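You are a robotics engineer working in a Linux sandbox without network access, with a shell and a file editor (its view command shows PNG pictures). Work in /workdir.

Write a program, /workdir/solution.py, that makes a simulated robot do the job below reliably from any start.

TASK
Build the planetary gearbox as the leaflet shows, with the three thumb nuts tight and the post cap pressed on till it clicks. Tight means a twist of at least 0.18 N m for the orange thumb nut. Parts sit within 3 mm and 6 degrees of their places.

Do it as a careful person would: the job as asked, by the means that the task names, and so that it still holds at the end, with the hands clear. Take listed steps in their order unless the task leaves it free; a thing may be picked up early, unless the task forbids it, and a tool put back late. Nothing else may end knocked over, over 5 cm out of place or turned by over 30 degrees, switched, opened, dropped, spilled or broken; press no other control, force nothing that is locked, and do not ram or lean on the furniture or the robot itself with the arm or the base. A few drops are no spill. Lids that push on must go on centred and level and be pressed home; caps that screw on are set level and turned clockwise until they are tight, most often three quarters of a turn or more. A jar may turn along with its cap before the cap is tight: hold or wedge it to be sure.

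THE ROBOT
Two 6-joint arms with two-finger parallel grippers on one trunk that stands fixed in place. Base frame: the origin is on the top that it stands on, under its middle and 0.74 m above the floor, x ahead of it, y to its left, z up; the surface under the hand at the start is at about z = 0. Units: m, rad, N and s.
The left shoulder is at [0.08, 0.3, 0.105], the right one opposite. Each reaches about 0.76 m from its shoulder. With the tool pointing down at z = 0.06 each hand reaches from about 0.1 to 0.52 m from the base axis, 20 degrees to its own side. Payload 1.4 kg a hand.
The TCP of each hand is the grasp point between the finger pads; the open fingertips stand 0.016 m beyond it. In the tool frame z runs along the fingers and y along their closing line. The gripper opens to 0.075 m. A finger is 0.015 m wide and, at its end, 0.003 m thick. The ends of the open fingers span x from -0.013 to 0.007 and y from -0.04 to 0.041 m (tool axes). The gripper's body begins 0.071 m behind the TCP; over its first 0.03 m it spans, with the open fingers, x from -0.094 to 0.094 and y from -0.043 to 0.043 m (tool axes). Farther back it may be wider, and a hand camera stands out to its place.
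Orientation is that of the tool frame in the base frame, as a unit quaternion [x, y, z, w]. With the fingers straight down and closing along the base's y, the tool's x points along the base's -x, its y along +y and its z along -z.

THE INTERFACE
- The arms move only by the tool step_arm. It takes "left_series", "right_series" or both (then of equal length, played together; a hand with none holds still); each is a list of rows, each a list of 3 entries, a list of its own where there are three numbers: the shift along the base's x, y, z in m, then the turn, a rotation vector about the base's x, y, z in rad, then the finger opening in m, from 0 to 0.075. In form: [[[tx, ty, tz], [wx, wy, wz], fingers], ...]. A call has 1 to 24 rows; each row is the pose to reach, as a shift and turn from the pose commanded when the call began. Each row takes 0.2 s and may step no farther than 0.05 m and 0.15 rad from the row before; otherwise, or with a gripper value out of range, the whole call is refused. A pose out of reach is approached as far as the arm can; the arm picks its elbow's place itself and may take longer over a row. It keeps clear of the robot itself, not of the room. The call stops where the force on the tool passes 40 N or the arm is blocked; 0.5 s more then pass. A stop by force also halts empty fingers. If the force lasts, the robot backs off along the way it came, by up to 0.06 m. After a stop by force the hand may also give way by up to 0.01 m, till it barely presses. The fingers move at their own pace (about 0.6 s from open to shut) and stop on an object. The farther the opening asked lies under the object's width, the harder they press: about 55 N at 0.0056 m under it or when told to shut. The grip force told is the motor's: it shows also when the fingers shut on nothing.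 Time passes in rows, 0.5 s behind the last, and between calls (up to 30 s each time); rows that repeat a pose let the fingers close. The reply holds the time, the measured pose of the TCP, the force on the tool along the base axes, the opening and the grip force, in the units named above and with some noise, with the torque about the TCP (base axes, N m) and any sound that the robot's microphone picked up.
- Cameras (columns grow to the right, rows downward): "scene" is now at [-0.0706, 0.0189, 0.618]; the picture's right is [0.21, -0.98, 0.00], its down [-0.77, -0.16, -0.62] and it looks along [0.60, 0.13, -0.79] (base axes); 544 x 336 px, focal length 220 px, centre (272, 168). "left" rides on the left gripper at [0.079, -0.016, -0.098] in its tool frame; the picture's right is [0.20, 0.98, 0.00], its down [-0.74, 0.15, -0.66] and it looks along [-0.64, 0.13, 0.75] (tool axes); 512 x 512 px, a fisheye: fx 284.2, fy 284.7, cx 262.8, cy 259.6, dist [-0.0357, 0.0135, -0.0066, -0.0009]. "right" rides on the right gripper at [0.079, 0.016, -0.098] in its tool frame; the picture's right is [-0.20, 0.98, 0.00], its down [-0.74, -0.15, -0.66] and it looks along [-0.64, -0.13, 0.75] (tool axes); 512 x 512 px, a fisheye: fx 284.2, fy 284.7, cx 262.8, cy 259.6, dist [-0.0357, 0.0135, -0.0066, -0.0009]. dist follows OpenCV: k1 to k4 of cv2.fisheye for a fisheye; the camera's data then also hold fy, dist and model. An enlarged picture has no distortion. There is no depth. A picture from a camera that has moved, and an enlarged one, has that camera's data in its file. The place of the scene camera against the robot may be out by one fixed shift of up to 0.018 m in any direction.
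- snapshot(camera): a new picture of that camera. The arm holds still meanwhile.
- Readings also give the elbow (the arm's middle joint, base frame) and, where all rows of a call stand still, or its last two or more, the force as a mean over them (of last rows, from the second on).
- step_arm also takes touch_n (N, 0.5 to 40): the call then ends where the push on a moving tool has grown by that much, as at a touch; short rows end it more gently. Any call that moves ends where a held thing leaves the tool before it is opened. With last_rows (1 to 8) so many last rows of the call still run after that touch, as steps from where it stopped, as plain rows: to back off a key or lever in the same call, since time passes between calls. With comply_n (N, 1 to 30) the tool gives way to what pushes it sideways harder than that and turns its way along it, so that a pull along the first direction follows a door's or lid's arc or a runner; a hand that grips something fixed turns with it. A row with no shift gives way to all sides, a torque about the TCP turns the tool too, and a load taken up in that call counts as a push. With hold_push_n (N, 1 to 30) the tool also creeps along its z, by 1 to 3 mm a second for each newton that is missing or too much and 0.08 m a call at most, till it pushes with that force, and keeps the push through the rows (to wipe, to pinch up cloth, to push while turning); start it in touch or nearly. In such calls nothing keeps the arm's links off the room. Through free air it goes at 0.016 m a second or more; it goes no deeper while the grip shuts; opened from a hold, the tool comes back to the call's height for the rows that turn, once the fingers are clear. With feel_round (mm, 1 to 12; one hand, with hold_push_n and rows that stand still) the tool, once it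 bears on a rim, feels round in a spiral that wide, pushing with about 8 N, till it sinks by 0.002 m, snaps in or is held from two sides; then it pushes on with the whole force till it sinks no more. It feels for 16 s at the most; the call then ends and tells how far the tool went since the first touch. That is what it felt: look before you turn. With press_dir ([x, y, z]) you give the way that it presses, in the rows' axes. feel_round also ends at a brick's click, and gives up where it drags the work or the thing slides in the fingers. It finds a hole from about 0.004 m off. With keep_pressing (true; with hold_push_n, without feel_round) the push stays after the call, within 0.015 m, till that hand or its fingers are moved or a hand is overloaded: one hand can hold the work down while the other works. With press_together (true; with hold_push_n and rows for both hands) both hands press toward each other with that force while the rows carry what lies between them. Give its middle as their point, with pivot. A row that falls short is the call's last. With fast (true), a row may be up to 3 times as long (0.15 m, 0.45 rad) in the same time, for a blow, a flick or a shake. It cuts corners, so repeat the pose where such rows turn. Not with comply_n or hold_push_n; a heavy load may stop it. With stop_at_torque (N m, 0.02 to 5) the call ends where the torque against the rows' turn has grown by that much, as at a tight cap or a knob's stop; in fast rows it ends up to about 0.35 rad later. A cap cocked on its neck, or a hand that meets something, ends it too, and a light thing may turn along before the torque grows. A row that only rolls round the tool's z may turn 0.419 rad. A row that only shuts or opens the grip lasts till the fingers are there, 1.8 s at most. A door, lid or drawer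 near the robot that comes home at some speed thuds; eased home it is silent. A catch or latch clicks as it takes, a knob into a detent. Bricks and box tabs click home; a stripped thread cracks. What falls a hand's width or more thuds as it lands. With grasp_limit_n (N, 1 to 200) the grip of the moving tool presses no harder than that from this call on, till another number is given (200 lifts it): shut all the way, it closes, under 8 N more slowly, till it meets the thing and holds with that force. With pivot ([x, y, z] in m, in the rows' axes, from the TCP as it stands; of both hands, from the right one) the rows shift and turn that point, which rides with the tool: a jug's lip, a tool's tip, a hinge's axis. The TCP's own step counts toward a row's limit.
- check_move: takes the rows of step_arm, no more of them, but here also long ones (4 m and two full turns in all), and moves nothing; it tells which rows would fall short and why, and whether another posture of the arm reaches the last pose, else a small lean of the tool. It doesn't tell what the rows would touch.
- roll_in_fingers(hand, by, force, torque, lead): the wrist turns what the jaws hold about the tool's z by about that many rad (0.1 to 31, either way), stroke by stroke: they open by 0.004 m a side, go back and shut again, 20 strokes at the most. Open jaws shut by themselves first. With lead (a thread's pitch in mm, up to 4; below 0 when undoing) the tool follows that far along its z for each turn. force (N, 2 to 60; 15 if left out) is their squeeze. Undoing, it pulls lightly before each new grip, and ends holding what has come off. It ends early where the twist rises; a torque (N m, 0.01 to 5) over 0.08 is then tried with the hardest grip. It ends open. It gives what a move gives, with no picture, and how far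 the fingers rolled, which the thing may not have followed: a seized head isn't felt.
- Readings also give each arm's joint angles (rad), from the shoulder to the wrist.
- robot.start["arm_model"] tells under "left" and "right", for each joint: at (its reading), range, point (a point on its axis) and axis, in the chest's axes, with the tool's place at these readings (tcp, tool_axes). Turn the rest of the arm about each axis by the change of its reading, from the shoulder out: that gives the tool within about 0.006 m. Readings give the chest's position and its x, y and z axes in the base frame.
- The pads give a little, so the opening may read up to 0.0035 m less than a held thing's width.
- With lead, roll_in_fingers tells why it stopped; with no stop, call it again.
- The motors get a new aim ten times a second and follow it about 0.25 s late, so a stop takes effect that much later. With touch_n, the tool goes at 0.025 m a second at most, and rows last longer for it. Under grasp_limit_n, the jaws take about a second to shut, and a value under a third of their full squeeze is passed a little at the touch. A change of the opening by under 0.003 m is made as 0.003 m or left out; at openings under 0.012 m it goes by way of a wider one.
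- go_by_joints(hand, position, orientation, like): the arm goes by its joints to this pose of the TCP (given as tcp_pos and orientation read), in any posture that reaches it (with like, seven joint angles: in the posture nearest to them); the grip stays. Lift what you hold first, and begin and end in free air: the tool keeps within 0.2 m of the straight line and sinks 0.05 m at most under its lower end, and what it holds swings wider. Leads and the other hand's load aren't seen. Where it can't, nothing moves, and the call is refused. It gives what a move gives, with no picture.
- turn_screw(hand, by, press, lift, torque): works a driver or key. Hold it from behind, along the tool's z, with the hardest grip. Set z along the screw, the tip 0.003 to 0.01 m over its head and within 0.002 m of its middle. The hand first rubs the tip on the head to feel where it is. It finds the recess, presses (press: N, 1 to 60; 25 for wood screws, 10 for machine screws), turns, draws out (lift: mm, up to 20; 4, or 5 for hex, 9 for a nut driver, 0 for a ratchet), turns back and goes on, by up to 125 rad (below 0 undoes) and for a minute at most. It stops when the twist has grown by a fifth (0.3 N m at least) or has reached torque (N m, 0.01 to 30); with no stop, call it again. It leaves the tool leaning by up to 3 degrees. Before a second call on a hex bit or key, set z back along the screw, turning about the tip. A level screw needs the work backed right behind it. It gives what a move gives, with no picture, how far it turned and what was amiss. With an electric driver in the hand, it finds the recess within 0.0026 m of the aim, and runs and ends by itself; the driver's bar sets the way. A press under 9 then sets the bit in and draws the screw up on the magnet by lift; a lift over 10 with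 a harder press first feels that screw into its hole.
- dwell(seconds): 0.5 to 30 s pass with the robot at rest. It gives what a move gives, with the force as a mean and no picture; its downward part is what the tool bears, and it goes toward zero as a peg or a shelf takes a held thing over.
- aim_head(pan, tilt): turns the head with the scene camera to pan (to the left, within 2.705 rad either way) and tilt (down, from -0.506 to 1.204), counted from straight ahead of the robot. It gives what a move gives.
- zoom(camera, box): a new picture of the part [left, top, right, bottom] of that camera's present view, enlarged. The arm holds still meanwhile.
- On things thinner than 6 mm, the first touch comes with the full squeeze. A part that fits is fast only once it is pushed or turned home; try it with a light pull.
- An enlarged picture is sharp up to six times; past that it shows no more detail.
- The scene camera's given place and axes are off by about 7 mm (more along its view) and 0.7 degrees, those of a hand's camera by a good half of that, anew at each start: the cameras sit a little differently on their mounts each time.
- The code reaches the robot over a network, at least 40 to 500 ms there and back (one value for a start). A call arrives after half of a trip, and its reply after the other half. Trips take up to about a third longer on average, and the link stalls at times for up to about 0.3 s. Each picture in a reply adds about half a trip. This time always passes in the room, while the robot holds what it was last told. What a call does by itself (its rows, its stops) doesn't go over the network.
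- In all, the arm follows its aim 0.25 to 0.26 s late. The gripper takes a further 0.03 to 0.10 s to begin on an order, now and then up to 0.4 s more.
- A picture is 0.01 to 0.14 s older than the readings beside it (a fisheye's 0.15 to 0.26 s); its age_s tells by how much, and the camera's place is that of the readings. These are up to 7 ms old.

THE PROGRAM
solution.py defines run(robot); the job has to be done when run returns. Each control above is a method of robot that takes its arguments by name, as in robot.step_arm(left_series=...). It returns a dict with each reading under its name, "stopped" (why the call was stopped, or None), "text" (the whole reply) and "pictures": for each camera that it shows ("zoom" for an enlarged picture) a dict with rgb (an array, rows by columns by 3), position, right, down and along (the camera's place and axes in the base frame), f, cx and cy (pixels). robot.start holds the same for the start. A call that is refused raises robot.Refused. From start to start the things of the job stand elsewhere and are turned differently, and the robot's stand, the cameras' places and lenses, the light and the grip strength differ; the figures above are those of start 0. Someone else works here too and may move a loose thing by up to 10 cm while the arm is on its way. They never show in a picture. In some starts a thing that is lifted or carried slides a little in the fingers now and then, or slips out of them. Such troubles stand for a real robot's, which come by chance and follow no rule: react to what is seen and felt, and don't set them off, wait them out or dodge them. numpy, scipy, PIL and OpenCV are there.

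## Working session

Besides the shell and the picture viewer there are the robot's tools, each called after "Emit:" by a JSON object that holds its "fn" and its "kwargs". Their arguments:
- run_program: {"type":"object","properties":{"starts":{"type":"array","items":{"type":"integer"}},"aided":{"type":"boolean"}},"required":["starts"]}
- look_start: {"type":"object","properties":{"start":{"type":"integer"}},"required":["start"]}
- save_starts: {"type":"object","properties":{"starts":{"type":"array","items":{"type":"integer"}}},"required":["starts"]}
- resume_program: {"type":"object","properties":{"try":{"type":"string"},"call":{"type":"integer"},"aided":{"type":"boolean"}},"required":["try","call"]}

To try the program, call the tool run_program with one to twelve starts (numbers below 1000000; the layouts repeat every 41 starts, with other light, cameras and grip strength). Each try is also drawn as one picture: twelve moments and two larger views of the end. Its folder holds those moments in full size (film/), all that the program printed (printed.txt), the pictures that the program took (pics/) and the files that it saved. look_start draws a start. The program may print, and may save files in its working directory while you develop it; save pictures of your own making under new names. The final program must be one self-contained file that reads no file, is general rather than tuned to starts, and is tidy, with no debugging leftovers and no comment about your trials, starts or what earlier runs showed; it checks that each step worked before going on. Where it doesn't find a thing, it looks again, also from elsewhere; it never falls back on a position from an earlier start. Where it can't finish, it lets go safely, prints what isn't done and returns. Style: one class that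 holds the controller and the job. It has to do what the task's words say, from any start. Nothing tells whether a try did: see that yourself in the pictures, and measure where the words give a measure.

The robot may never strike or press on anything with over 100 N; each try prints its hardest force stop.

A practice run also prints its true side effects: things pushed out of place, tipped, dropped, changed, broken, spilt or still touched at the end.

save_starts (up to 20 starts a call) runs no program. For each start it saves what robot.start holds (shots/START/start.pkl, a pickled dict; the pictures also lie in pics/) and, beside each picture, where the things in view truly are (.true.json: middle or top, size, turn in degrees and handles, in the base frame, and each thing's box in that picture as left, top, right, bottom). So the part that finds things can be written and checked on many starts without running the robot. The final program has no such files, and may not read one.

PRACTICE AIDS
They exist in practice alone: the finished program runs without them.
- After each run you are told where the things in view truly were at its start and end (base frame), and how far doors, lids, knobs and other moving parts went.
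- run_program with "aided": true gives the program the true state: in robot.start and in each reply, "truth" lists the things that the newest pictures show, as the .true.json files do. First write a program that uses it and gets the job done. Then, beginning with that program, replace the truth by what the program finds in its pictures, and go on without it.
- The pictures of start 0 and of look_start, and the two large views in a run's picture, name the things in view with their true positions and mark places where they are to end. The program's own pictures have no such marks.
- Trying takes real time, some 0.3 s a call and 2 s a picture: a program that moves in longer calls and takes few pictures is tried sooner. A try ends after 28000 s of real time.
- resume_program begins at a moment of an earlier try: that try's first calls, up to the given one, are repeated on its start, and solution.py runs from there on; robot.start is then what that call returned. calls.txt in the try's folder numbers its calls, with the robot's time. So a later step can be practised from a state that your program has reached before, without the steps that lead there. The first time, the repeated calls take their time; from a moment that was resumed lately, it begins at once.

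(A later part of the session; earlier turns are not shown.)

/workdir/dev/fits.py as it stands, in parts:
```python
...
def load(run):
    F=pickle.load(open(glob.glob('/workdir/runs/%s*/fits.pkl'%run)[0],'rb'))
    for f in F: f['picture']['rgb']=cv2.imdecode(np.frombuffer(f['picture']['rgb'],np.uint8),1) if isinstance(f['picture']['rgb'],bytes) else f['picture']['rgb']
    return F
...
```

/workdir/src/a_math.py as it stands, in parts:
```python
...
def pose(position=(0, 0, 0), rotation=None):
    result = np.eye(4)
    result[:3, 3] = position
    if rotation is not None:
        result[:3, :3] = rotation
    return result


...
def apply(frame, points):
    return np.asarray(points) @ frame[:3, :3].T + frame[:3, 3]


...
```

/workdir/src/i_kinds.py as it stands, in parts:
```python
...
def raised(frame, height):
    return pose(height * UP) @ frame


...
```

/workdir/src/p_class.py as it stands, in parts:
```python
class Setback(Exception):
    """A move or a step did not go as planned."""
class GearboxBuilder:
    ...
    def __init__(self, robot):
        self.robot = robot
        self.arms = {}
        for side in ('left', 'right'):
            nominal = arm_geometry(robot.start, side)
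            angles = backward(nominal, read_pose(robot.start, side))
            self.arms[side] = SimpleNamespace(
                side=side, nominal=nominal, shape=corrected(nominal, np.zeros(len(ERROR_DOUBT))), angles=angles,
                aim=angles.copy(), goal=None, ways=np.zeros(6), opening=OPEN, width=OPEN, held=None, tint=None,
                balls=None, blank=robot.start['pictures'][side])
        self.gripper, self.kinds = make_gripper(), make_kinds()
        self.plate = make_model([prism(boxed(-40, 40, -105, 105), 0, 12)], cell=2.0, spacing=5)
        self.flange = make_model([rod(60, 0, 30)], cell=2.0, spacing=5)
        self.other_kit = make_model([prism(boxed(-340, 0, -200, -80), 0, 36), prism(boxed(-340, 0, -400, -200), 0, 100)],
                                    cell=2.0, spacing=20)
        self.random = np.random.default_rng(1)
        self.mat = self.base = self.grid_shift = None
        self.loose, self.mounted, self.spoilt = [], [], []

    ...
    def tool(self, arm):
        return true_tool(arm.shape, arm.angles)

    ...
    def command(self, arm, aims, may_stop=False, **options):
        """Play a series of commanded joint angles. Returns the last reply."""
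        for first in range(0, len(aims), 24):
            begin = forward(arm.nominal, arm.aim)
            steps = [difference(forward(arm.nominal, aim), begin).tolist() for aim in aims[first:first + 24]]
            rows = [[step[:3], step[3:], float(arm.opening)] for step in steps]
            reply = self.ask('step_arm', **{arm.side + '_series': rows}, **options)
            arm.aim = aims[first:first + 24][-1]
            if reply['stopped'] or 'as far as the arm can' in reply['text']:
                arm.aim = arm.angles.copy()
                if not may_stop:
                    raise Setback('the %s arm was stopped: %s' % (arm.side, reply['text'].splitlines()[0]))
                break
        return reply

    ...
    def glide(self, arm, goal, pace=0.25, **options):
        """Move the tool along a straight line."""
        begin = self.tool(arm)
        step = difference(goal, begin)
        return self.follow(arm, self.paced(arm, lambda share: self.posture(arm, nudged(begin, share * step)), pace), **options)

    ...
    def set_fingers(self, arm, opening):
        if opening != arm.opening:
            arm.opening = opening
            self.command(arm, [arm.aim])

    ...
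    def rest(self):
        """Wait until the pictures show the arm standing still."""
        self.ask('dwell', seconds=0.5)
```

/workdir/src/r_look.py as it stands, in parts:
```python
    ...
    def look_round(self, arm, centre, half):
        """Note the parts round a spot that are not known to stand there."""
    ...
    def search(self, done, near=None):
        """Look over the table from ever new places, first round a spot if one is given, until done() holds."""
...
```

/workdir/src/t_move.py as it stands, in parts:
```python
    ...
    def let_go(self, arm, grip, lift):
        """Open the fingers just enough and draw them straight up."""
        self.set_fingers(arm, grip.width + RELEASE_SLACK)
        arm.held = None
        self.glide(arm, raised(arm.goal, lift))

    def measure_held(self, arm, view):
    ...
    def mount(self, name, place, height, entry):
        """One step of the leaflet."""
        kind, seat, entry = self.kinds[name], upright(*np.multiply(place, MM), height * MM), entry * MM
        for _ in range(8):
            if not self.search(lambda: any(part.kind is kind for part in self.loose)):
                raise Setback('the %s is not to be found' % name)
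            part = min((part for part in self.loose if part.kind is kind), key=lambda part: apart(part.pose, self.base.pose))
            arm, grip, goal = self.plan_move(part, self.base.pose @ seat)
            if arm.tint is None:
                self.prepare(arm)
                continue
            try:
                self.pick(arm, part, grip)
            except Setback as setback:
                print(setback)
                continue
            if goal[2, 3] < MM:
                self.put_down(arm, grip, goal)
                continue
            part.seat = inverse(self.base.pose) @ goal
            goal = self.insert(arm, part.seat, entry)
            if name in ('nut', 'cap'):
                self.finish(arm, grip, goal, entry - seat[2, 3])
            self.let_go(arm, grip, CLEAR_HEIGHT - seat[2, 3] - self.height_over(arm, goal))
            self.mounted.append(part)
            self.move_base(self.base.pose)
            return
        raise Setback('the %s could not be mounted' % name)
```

Emit:
{"fn": "resume_program", "kwargs": {"try": "015_start46", "call": 87, "aided": true}}

```text
start 46: the program crashed; ended at 491 s after 182 calls; force stops 0; side effects: none; picture: runs/016_start46/film.png
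truly, at the start (base frame, m): gearbox base middle [0.31, 0.195, 0.045], turned -98.0 degrees; sealed bearing middle [0.291, 0.45, 0.005], turned 103.0 degrees; planet carrier middle [0.169, 0.268, 0.016], turned -108.0 degrees; ring gear middle [0.411, 0.421, 0.024], turned 86.0 degrees; planet gear middle [0.307, 0.54, 0.014], turned -11.0 degrees; planet gear middle [0.245, 0.394, 0.014], turned 166.0 degrees; planet gear middle [0.121, 0.505, 0.014], turned -114.0 degrees; sun gear middle [0.467, 0.211, 0.025], turned 153.0 degrees; three-armed cover middle [0.388, -0.064, 0.004], turned 157.0 degrees; hand crank middle [0.267, 0.019, 0.018], turned 103.0 degrees; orange thumb nut middle [0.26, -0.042, 0.008], turned -13.0 degrees; orange thumb nut middle [0.078, 0.158, 0.008], turned -107.0 degrees; orange thumb nut middle [0.452, 0.126, 0.008], turned 13.0 degrees; post cap middle [0.435, 0.296, 0.008], turned 36.0 degrees; yellow fuse middle [0.395, -0.248, 0.017], turned -90.0 degrees; radio module middle [0.445, -0.248, 0.024], turned -90.0 degrees
truly, at the end (base frame, m): gearbox base middle [0.31, 0.195, 0.045], turned -98.0 degrees; sealed bearing middle [0.295, 0.453, 0.005], turned 100.0 degrees; planet carrier middle [0.169, 0.268, 0.016], turned -108.0 degrees; ring gear middle [0.411, 0.421, 0.024], turned 86.0 degrees; planet gear middle [0.307, 0.54, 0.014], turned -11.0 degrees; planet gear middle [0.245, 0.394, 0.014], turned 166.0 degrees; planet gear middle [0.121, 0.505, 0.014], turned -114.0 degrees; sun gear middle [0.467, 0.211, 0.025], turned 153.0 degrees; three-armed cover middle [0.388, -0.064, 0.004], turned 157.0 degrees; hand crank middle [0.267, 0.019, 0.018], turned 103.0 degrees; orange thumb nut middle [0.26, -0.042,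 0.008], turned -13.0 degrees; orange thumb nut middle [0.078, 0.158, 0.008], turned -107.0 degrees; orange thumb nut middle [0.452, 0.126, 0.008], turned 13.0 degrees; post cap middle [0.435, 0.296, 0.008], turned 36.0 degrees; plug-in relay middle [0.295, -0.248, 0.019], turned -90.0 degrees; red fuse middle [0.245, -0.248, 0.017], turned -90.0 degrees
the left arm was stopped: t: 144.1
Traceback (most recent call last):
  File "solution.py", line 5, in run
    for step in STEPS[len(g.mounted):8]: g.mount(*step)
                                         ~~~~~~~^^^^^^^
  File "<string>", line 28, in mount
  File "/tmp/built_3532.py", line 1531, in mount
    raise Setback('the %s is not to be found' % name)
<run_path>.Setback: the bearing is not to be found
```

```bash
cd /workdir; head -20 runs/016_start46/notes.txt; cat > dev/lg.py <<'E'
import pickle,sys,glob
L=pickle.load(open(glob.glob('/workdir/runs/%s*/log.pkl'%sys.argv[1])[0],'rb'))
keep=('t:','left_tcp_pos','left_ori','left_wrist','left_mom','left_width','left_finger','left_joint a','left_elbow','right_','chest','head','left joints','right joints')
for i,(fn,kw,r) in enumerate(L):
    extra=[l for l in r.get('text','').splitlines() if not l.startswith(keep) and 'picture' not in l]
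    if extra and i and fn not in('zoom','snapshot'): print(i,fn,' | '.join(extra)[:400])
E
python dev/lg.py 016 | head
```

```text
87 CHECKPOINT bearing t= 124.9
87 plan bearing left 0.04967 (301.6 197.1 10.0 y-68.3 t0.0)
90 examine bearing  (292.2 451.0 0.0 y0.4 t0.0) 0.7093  0.7088
98 at pick bearing [0.9 -0.3 -0.2|-0.1 -0.2 -0.2]
99 width bearing -0.0013
2 dwell left_mean force: [-1.04, -1.29, -0.3]
5 step_arm left_mean force: [0.02, -0.13, 0.55]
12 step_arm left_mean force: [-1.7, -0.25, 2.02]
13 step_arm stopped in row 7 (left hand): the held thing left the tool; the commanded pose is now the measured one
15 dwell left_mean force: [-0.29, 0.6, -1.02]
18 dwell left_mean force: [1.34, 0.45, 0.68]
21 dwell left_mean force: [-2.18, 2.05, -1.48]
25 dwell left_mean force: [1.29, 0.77, 0.87]
29 dwell left_mean force: [-2.75, -1.16, -1.5]
32 dwell left_mean force: [-0.47, 0.16, -1.2]
```

```bash
cd /workdir; cat > /tmp/v.py <<'E'
import pickle,numpy as np
L=pickle.load(open('/workdir/runs/016_start46/log.pkl','rb'))
for i in (11,12,13):
    fn,kw,r=L[i];print(i,[np.round(x[0][2]*1e3,1).item() for x in kw['left_series']],kw['left_series'][-1][2],r['t'],r['left_tcp_pos'],r['left_width'],r['left_finger_force'],r['left_wrist_force'],r['stopped'])
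print(L[13][2]['text'][:200]);print([k for k in L[13][2]]);print([t for t in L[13][2].get('truth',[]) if 'bear' in t['name']])
E
python /tmp/v.py; ls runs/016_start46/film runs/016_start46/pics | head -30
```

```text
11 [-0.4, -0.9] 0.041999999999999996 141.1 [0.2913, 0.4506, 0.0209] 0.042 0.0 [0.0, 0.2, 0.6] None
12 [0.0] 0.0 142.1 [0.2914, 0.4506, 0.0206] 0.0287 59.6 [-1.2, -0.1, 2.4] None
13 [2.9, 5.7, 11.5, 20.1, 28.8, 37.4, 46.1, 54.7, 60.5, 63.3] 0.0 144.1 [0.2932, 0.4511, 0.0573] 0.0 42.1 [-0.3, 0.8, -0.9] stopped in row 7 (left hand): the held thing left the tool; the commanded pose is now the measured one
t: 144.1
left_tcp_pos: [0.2932, 0.4511, 0.0573]
left_orientation: [-0.384, 0.92, 0.032, 0.066]
left_wrist_force: [-0.3, 0.8, -0.9]
left_moment: [0.0, 0.0, -0.08]
left_width: 0.0
left_finger_force: 42.
['stopped', 'text', 't', 'left_tcp_pos', 'left_orientation', 'left_wrist_force', 'left_moment', 'left_width', 'left_finger_force', 'left_joint angles', 'left_elbow', 'right_tcp_pos', 'right_orientation', 'right_wrist_force', 'right_moment', 'right_width', 'right_finger_force', 'right_joint angles', 'right_elbow', "left joints allow a turn about the tool's z of", 'chest position', 'chest axes', 'head pan, tilt', 'stopped in row 7 (left hand)', 'truth']
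[{'name': 'sealed bearing', 'centre': [0.295, 0.453, 0.005], 'size': [0.03, 0.03, 0.009], 'yaw': 100.0, 'tilt': 0, 'foot_top_z': [0.0, 0.009]}]
runs/016_start46/film:
00_0s.png
01_25s.png
02_51s.png
03_72s.png
04_103s.png
05_138s.png
06_176s.png
07_223s.png
08_278s.png
09_330s.png
10_408s.png
11_491s.png

runs/016_start46/pics:
105_zoom.json
105_zoom.png
109_zoom.json
109_zoom.png
110_left.json
110_left.png
124_left.json
124_left.png
127_left.json
127_left.png
131_left.json
131_left.png
136_left.json
136_left.png
141_left.json
```

```bash
cd /workdir; python - <<'E'
s=open('src/p_class.py').read()
s=s.replace("""            if reply['stopped'] or 'as far as the arm can' in reply['text']:
                arm.aim = arm.angles.copy()
                if not may_stop:
                    raise Setback('the %s arm was stopped: %s' % (arm.side, reply['text'].splitlines()[0]))
                break
""","""            halted = reply['stopped'] or ('as far as the arm can' in reply['text'] and 'a pose was out of reach')
            if halted:
                arm.aim, arm.goal = arm.angles.copy(), self.tool(arm)
            if arm.held is not None and (arm.width < 0.004 or 'left the tool' in str(halted)):
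                name, self.lost_at, arm.held = arm.held.kind.name, apply(self.tool(arm), arm.held.in_hand[:3, 3]), None
                raise Setback('the %s slipped out of the fingers' % name)
            if halted and not may_stop:
                raise Setback('%s arm: %s' % (arm.side, halted))
            if halted:
                break
""").replace("self.mat = self.base = self.grid_shift = None","self.mat = self.base = self.grid_shift = self.lost_at = None")
open('src/p_class.py','w').write(s)
s=open('src/t_move.py').read()
s=s.replace("""        self.set_fingers(arm, grip.width + RELEASE_SLACK)
        arm.held = None
""","""        arm.held = None
        self.set_fingers(arm, grip.width + RELEASE_SLACK)
""")
s=s.replace("if not self.search(lambda: any(part.kind is kind for part in self.loose)):","if not self.search(lambda: any(part.kind is kind for part in self.loose), self.lost_at):")
s=s.replace("""                print(setback)
                continue
""","""                print(setback)
                self.glide(arm, raised(self.tool(arm), 0.03))
                self.set_fingers(arm, OPEN)
                self.rest()
                self.look_round(arm, part.pose[:3, 3], 0.18)
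                continue
""")
open('src/t_move.py','w').write(s)
s=open('dev/lg.py').read()
s=s.replace("'right joints')","'right joints','left_mean')")
open('dev/lg.py','w').write(s)
E
```

```text
(no output)
```

Emit:
{"fn": "resume_program", "kwargs": {"try": "015_start46", "call": 87, "aided": true}}

```text
start 46: the program crashed; ended at 201 s after 64 calls; force stops 0; side effects: gb bearing is still touched; picture: runs/017_start46/film.png
truly, at the start (base frame, m): gearbox base middle [0.31, 0.195, 0.045], turned -98.0 degrees; sealed bearing middle [0.291, 0.45, 0.005], turned 103.0 degrees; planet carrier middle [0.169, 0.268, 0.016], turned -108.0 degrees; ring gear middle [0.411, 0.421, 0.024], turned 86.0 degrees; planet gear middle [0.307, 0.54, 0.014], turned -11.0 degrees; planet gear middle [0.245, 0.394, 0.014], turned 166.0 degrees; planet gear middle [0.121, 0.505, 0.014], turned -114.0 degrees; sun gear middle [0.467, 0.211, 0.025], turned 153.0 degrees; three-armed cover middle [0.388, -0.064, 0.004], turned 157.0 degrees; hand crank middle [0.267, 0.019, 0.018], turned 103.0 degrees; orange thumb nut middle [0.26, -0.042, 0.008], turned -13.0 degrees; orange thumb nut middle [0.078, 0.158, 0.008], turned -107.0 degrees; orange thumb nut middle [0.452, 0.126, 0.008], turned 13.0 degrees; post cap middle [0.435, 0.296, 0.008], turned 36.0 degrees; yellow fuse middle [0.395, -0.248, 0.017], turned -90.0 degrees; radio module middle [0.445, -0.248, 0.024], turned -90.0 degrees
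truly, at the end (base frame, m): gearbox base middle [0.308, 0.195, 0.045], turned -98.0 degrees; sealed bearing middle [0.3, 0.196, 0.114], turned 35.0 degrees; planet carrier middle [0.169, 0.268, 0.016], turned -108.0 degrees; ring gear middle [0.411, 0.421, 0.024], turned 86.0 degrees; planet gear middle [0.307, 0.54, 0.014], turned -11.0 degrees; planet gear middle [0.245, 0.394, 0.014], turned 166.0 degrees; planet gear middle [0.121, 0.505, 0.014], turned -114.0 degrees; sun gear middle [0.467, 0.211, 0.025], turned 153.0 degrees; three-armed cover middle [0.388, -0.064, 0.004], turned 157.0 degrees; hand crank middle [0.267, 0.019, 0.018], turned 103.0 degrees; orange thumb nut middle [0.26, -0.042, 0.008], turned -13.0 degrees; orange thumb nut middle [0.078, 0.158, 0.008], turned -107.0 degrees; orange thumb nut middle [0.452, 0.126, 0.008], turned 13.0 degrees; post cap middle [0.435, 0.296, 0.008], turned 36.0 degrees; plug-in relay middle [0.295, -0.248, 0.019], turned -90.0 degrees; red fuse middle [0.245, -0.248, 0.017], turned -90.0 degrees
Traceback (most recent call last):
  File "solution.py", line 5, in run
    for step in STEPS[len(g.mounted):8]: g.mount(*step)
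                                         ~~~~~~~^^^^^^^
  File "<string>", line 28, in mount
  File "/tmp/built_3605.py", line 1555, in mount
    goal = self.insert(arm, part.seat, entry)
  File "/tmp/built_3605.py", line 1515, in insert
    raise Setback('the %s does not go onto its pin' % arm.held.kind.name)
<run_path>.Setback: the bearing does not go onto its pin
```

```bash
cd /workdir; ls -la src dev; wc -l src/*; cat solution.py
```

```text
dev:
total 116
drwxr-xr-x 3 agent agent 4096 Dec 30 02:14 .
drwxr-xr-x 9 agent agent 4096 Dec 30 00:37 ..
drwxr-xr-x 2 agent agent 4096 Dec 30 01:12 __pycache__
-rw-r--r-- 1 agent agent  520 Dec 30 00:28 an1.py
-rw-r--r-- 1 agent agent  770 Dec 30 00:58 cal1.py
-rw-r--r-- 1 agent agent 2722 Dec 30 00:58 cal2.py
-rw-r--r-- 1 agent agent 1758 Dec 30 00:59 cal3.py
-rw-r--r-- 1 agent agent 2416 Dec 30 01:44 colstat.py
-rw-r--r-- 1 agent agent 1798 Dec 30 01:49 findtest.py
-rw-r--r-- 1 agent agent 2797 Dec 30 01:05 fitbase.py
-rw-r--r-- 1 agent agent 2266 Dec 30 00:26 fitkin.py
-rw-r--r-- 1 agent agent 1336 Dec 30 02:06 fits.py
-rw-r--r-- 1 agent agent 3021 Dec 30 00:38 fitshape.py
-rw-r--r-- 1 agent agent 2936 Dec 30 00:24 grid.py
-rw-r--r-- 1 agent agent 1364 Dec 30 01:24 gripview.py
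-rw-r--r-- 1 agent agent 2914 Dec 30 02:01 harness.py
-rw-r--r-- 1 agent agent 4726 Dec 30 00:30 kin.py
-rw-r--r-- 1 agent agent 1033 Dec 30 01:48 labview.py
-rw-r--r-- 1 agent agent  509 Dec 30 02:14 lg.py
-rw-r--r-- 1 agent agent  301 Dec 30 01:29 lib.py
-rw-r--r-- 1 agent agent 2235 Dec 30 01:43 mkset.py
-rw-r--r-- 1 agent agent 1371 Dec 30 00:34 mkviews.py
-rw-r--r-- 1 agent agent  732 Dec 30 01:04 mkviews7.py
-rw-r--r-- 1 agent agent 1383 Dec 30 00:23 mont.py
-rw-r--r-- 1 agent agent  416 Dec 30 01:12 rec.py
-rw-r--r-- 1 agent agent 4594 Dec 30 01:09 shapes.py
-rw-r--r-- 1 agent agent 1201 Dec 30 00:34 views.py

src:
total 124
drwxr-xr-x 2 agent agent 4096 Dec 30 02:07 .
drwxr-xr-x 9 agent agent 4096 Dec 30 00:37 ..
-rw-r--r-- 1 agent agent 3578 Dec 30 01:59 a_math.py
-rw-r--r-- 1 agent agent 5956 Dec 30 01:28 b_shape.py
-rw-r--r-- 1 agent agent 4233 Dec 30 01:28 c_parts.py
-rw-r--r-- 1 agent agent 6631 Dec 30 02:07 d_fit.py
-rw-r--r-- 1 agent agent 4685 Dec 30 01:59 e_arm.py
-rw-r--r-- 1 agent agent 9946 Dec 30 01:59 f_grid.py
-rw-r--r-- 1 agent agent 3604 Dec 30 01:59 g_room.py
-rw-r--r-- 1 agent agent 5657 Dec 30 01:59 h_find.py
-rw-r--r-- 1 agent agent 4731 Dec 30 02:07 i_kinds.py
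-rw-r--r-- 1 agent agent 7095 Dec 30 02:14 p_class.py
-rw-r--r-- 1 agent agent 8648 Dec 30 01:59 q_travel.py
-rw-r--r-- 1 agent agent 5192 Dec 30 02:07 r_look.py
-rw-r--r-- 1 agent agent 4940 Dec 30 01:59 s_plan.py
-rw-r--r-- 1 agent agent 9158 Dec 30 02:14 t_move.py
  107 src/a_math.py
  119 src/b_shape.py
   76 src/c_parts.py
  125 src/d_fit.py
   88 src/e_arm.py
  190 src/f_grid.py
   65 src/g_room.py
   91 src/h_find.py
   86 src/i_kinds.py
  131 src/p_class.py
  148 src/q_travel.py
   95 src/r_look.py
   73 src/s_plan.py
  168 src/t_move.py
 1562 total
exec(open('/workdir/dev/harness.py').read())
def run(robot):
    g=begin(robot,('015_start46',87))
    try:
        for step in STEPS[len(g.mounted):8]: g.mount(*step)
        g.checkpoint('nuts')
    finally: end(g)
```

```bash
cd /workdir; cat runs/017_start46/notes.txt; cat runs/017_start46/printed.txt; python dev/lg.py 017
```

```text
87 CHECKPOINT bearing t= 124.9
87 plan bearing left 0.04967 (301.6 197.1 10.0 y-68.3 t0.0)
90 examine bearing  (292.1 451.1 0.0 y0.3 t0.0) 0.7215  0.7378
98 at pick bearing [0.2 0.1 -0.5|-0.0 0.2 -0.3]
99 width bearing -0.0013
103 base base  (301.9 195.6 0.4 y-98.4 t0.0) 0.6535  [0.3 -1.4 0.4|-0.0 -0.0 -0.2]
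104 held bearing  (302.2 197.2 109.1 y-67.9 t0.7) 0.6563  [0.2 0.1 -0.1|-0.1 -1.0 -0.0]
104 fine base  (302.1 195.6 0.4 y-98.4 t0.0) 0.7349  [0.1 -0.0 0.0|-0.0 -0.0 -0.0]
106 lower 0.085 [0.8 -0.4 -0.8|-0.1 0.3 0.1] [-0.8, 1.2, -0.3]
107 lower 0.083 [-0.3 -0.3 -1.0|-0.0 0.4 -0.0] [2.3, -1.3, 0.3]
108 lower 0.081 [-0.9 -0.3 -0.2|-0.0 0.4 -0.0] [1.0, -0.1, 0.0]
109 lower 0.079 [0.2 0.7 0.2|-0.1 0.3 0.2] [-0.1, -0.3, 0.6]
110 lower 0.077 [0.9 -0.6 0.2|-0.1 0.2 0.1] [-0.3, 0.1, 1.0]
111 lower 0.075 [0.7 0.6 1.4|0.0 0.2 0.2] [0.1, -0.1, 1.4]
112 lower 0.06867 [-0.5 -0.5 2.7|-0.0 -0.2 -0.1] [2.0, 1.1, 11.6]
112 jam 0.07135
115 base base  (302.3 196.3 0.2 y-98.2 t0.0) 0.6551  [0.4 0.6 0.2|-0.0 0.0 0.2]
116 held bearing  (301.5 196.2 107.8 y-68.1 t0.7) 0.6463  [0.2 -0.0 -0.1|-0.2 -0.8 -0.0]
116 fine base  (302.3 196.3 0.2 y-98.2 t0.0) 0.7213  [-0.0 0.1 0.0|-0.0 0.0 0.0]
118 lower 0.085 [-0.8 0.0 -0.1|-0.2 0.4 -0.1] [0.0, 0.2, 0.4]
119 lower 0.083 [0.8 0.1 0.5|-0.2 0.3 0.1] [0.1, 0.0, 0.9]
120 lower 0.081 [-0.0 -0.7 0.7|-0.2 0.3 -0.2] [1.3, 0.2, 0.5]
121 lower 0.079 [-0.3 -0.1 -1.4|-0.2 0.3 -0.1] [0.0, -1.3, 0.8]
122 lower 0.077 [0.4 0.5 -0.8|-0.3 0.2 0.2] [1.7, -1.9, 1.0]
123 lower 0.075 [0.1 -0.4 0.6|-0.3 0.1 -0.0] [2.4, 0.6, 4.8]
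124 lower 0.06867 [-0.4 -0.8 2.2|-0.3 -0.2 -0.3] [0.0, 0.3, 12.0]
124 jam 0.07088
127 base base  (302.7 197.5 0.2 y-98.0 t0.0) 0.6568  [0.4 1.2 0.2|0.0 -0.0 0.2]
128 held bearing  (302.9 197.8 109.1 y-67.9 t0.2) 0.6487  [0.1 -0.0 -0.1|-0.0 -0.0 -0.1]
128 fine base  (302.8 197.4 0.2 y-98.0 t0.0) 0.7409  [0.1 -0.0 0.0|0.0 -0.0 0.0]
130 lower 0.085 [0.8 -0.4 0.6|-0.2 -0.2 0.3] [-1.1, -0.6, -0.2]
131 lower 0.083 [0.7 -0.2 1.1|-0.2 -0.1 0.3] [0.1, -1.0, 0.6]
132 lower 0.081 [-0.1 -0.4 -0.3|-0.2 -0.1 0.3] [0.5, -0.8, 1.0]
133 lower 0.079 [0.3 0.3 0.0|-0.2 -0.1 0.3] [-0.6, 0.7, 0.3]
134 lower 0.077 [-0.1 -1.0 -0.3|-0.3 -0.1 0.0] [0.2, -0.3, -0.4]
135 lower 0.075 [-0.0 -0.5 0.6|-0.3 -0.2 0.3] [-1.1, 0.2, 1.9]
136 lower 0.06867 [0.1 -0.0 2.0|-0.3 0.3 0.5] [1.8, -0.9, 12.6]
137 lower 0.06233 [-0.4 -0.5 3.1|-0.6 0.2 0.5] [0.4, 0.1, 12.6]
137 jam 0.06544
140 base base  (301.1 196.5 0.3 y-98.1 t0.0) 0.6631  [-1.6 -1.0 0.3|0.0 -0.0 -0.0]
141 held bearing  (303.1 197.4 108.8 y-67.9 t0.1) 0.6531  [0.1 -0.0 -0.1|0.0 -0.1 -0.1]
141 fine base  (301.0 196.4 0.3 y-98.1 t0.0) 0.7547  [-0.0 -0.1 -0.0|0.0 -0.0 0.0]
143 lower 0.08529 [-0.5 0.4 -0.4|0.2 0.2 0.0] [1.8, -0.4, 0.8]
144 lower 0.08357 [0.9 -0.9 0.6|-0.0 -0.1 0.0] [0.3, 0.0, 0.7]
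145 lower 0.08186 [-1.0 0.8 0.4|0.0 0.1 0.3] [2.1, -0.6, 0.8]
146 lower 0.08014 [-0.9 0.1 -0.7|0.0 0.1 0.1] [0.9, -0.3, -0.3]
147 lower 0.07843 [-0.1 -0.6 0.4|0.0 -0.0 0.1] [-1.3, 0.3, 0.5]
148 lower 0.07671 [0.6 -0.4 0.1|-0.0 -0.1 0.1] [0.5, -0.3, 0.6]
149 lower 0.075 [-0.1 -0.2 0.8|0.0 -0.0 0.1] [0.6, 0.3, 4.0]
150 lower 0.06867 [0.4 0.8 2.5|-0.0 -0.0 0.4] [0.6, 0.2, 10.5]
150 jam 0.07116
Traceback (most recent call last):
  File "solution.py", line 5, in run
    for step in STEPS[len(g.mounted):8]: g.mount(*step)
                                         ~~~~~~~^^^^^^^
  File "<string>", line 28, in mount
  File "/tmp/built_3605.py", line 1555, in mount
    goal = self.insert(arm, part.seat, entry)
  File "/tmp/built_3605.py", line 1515, in insert
    raise Setback('the %s does not go onto its pin' % arm.held.kind.name)
<run_path>.Setback: the bearing does not go onto its pin
```

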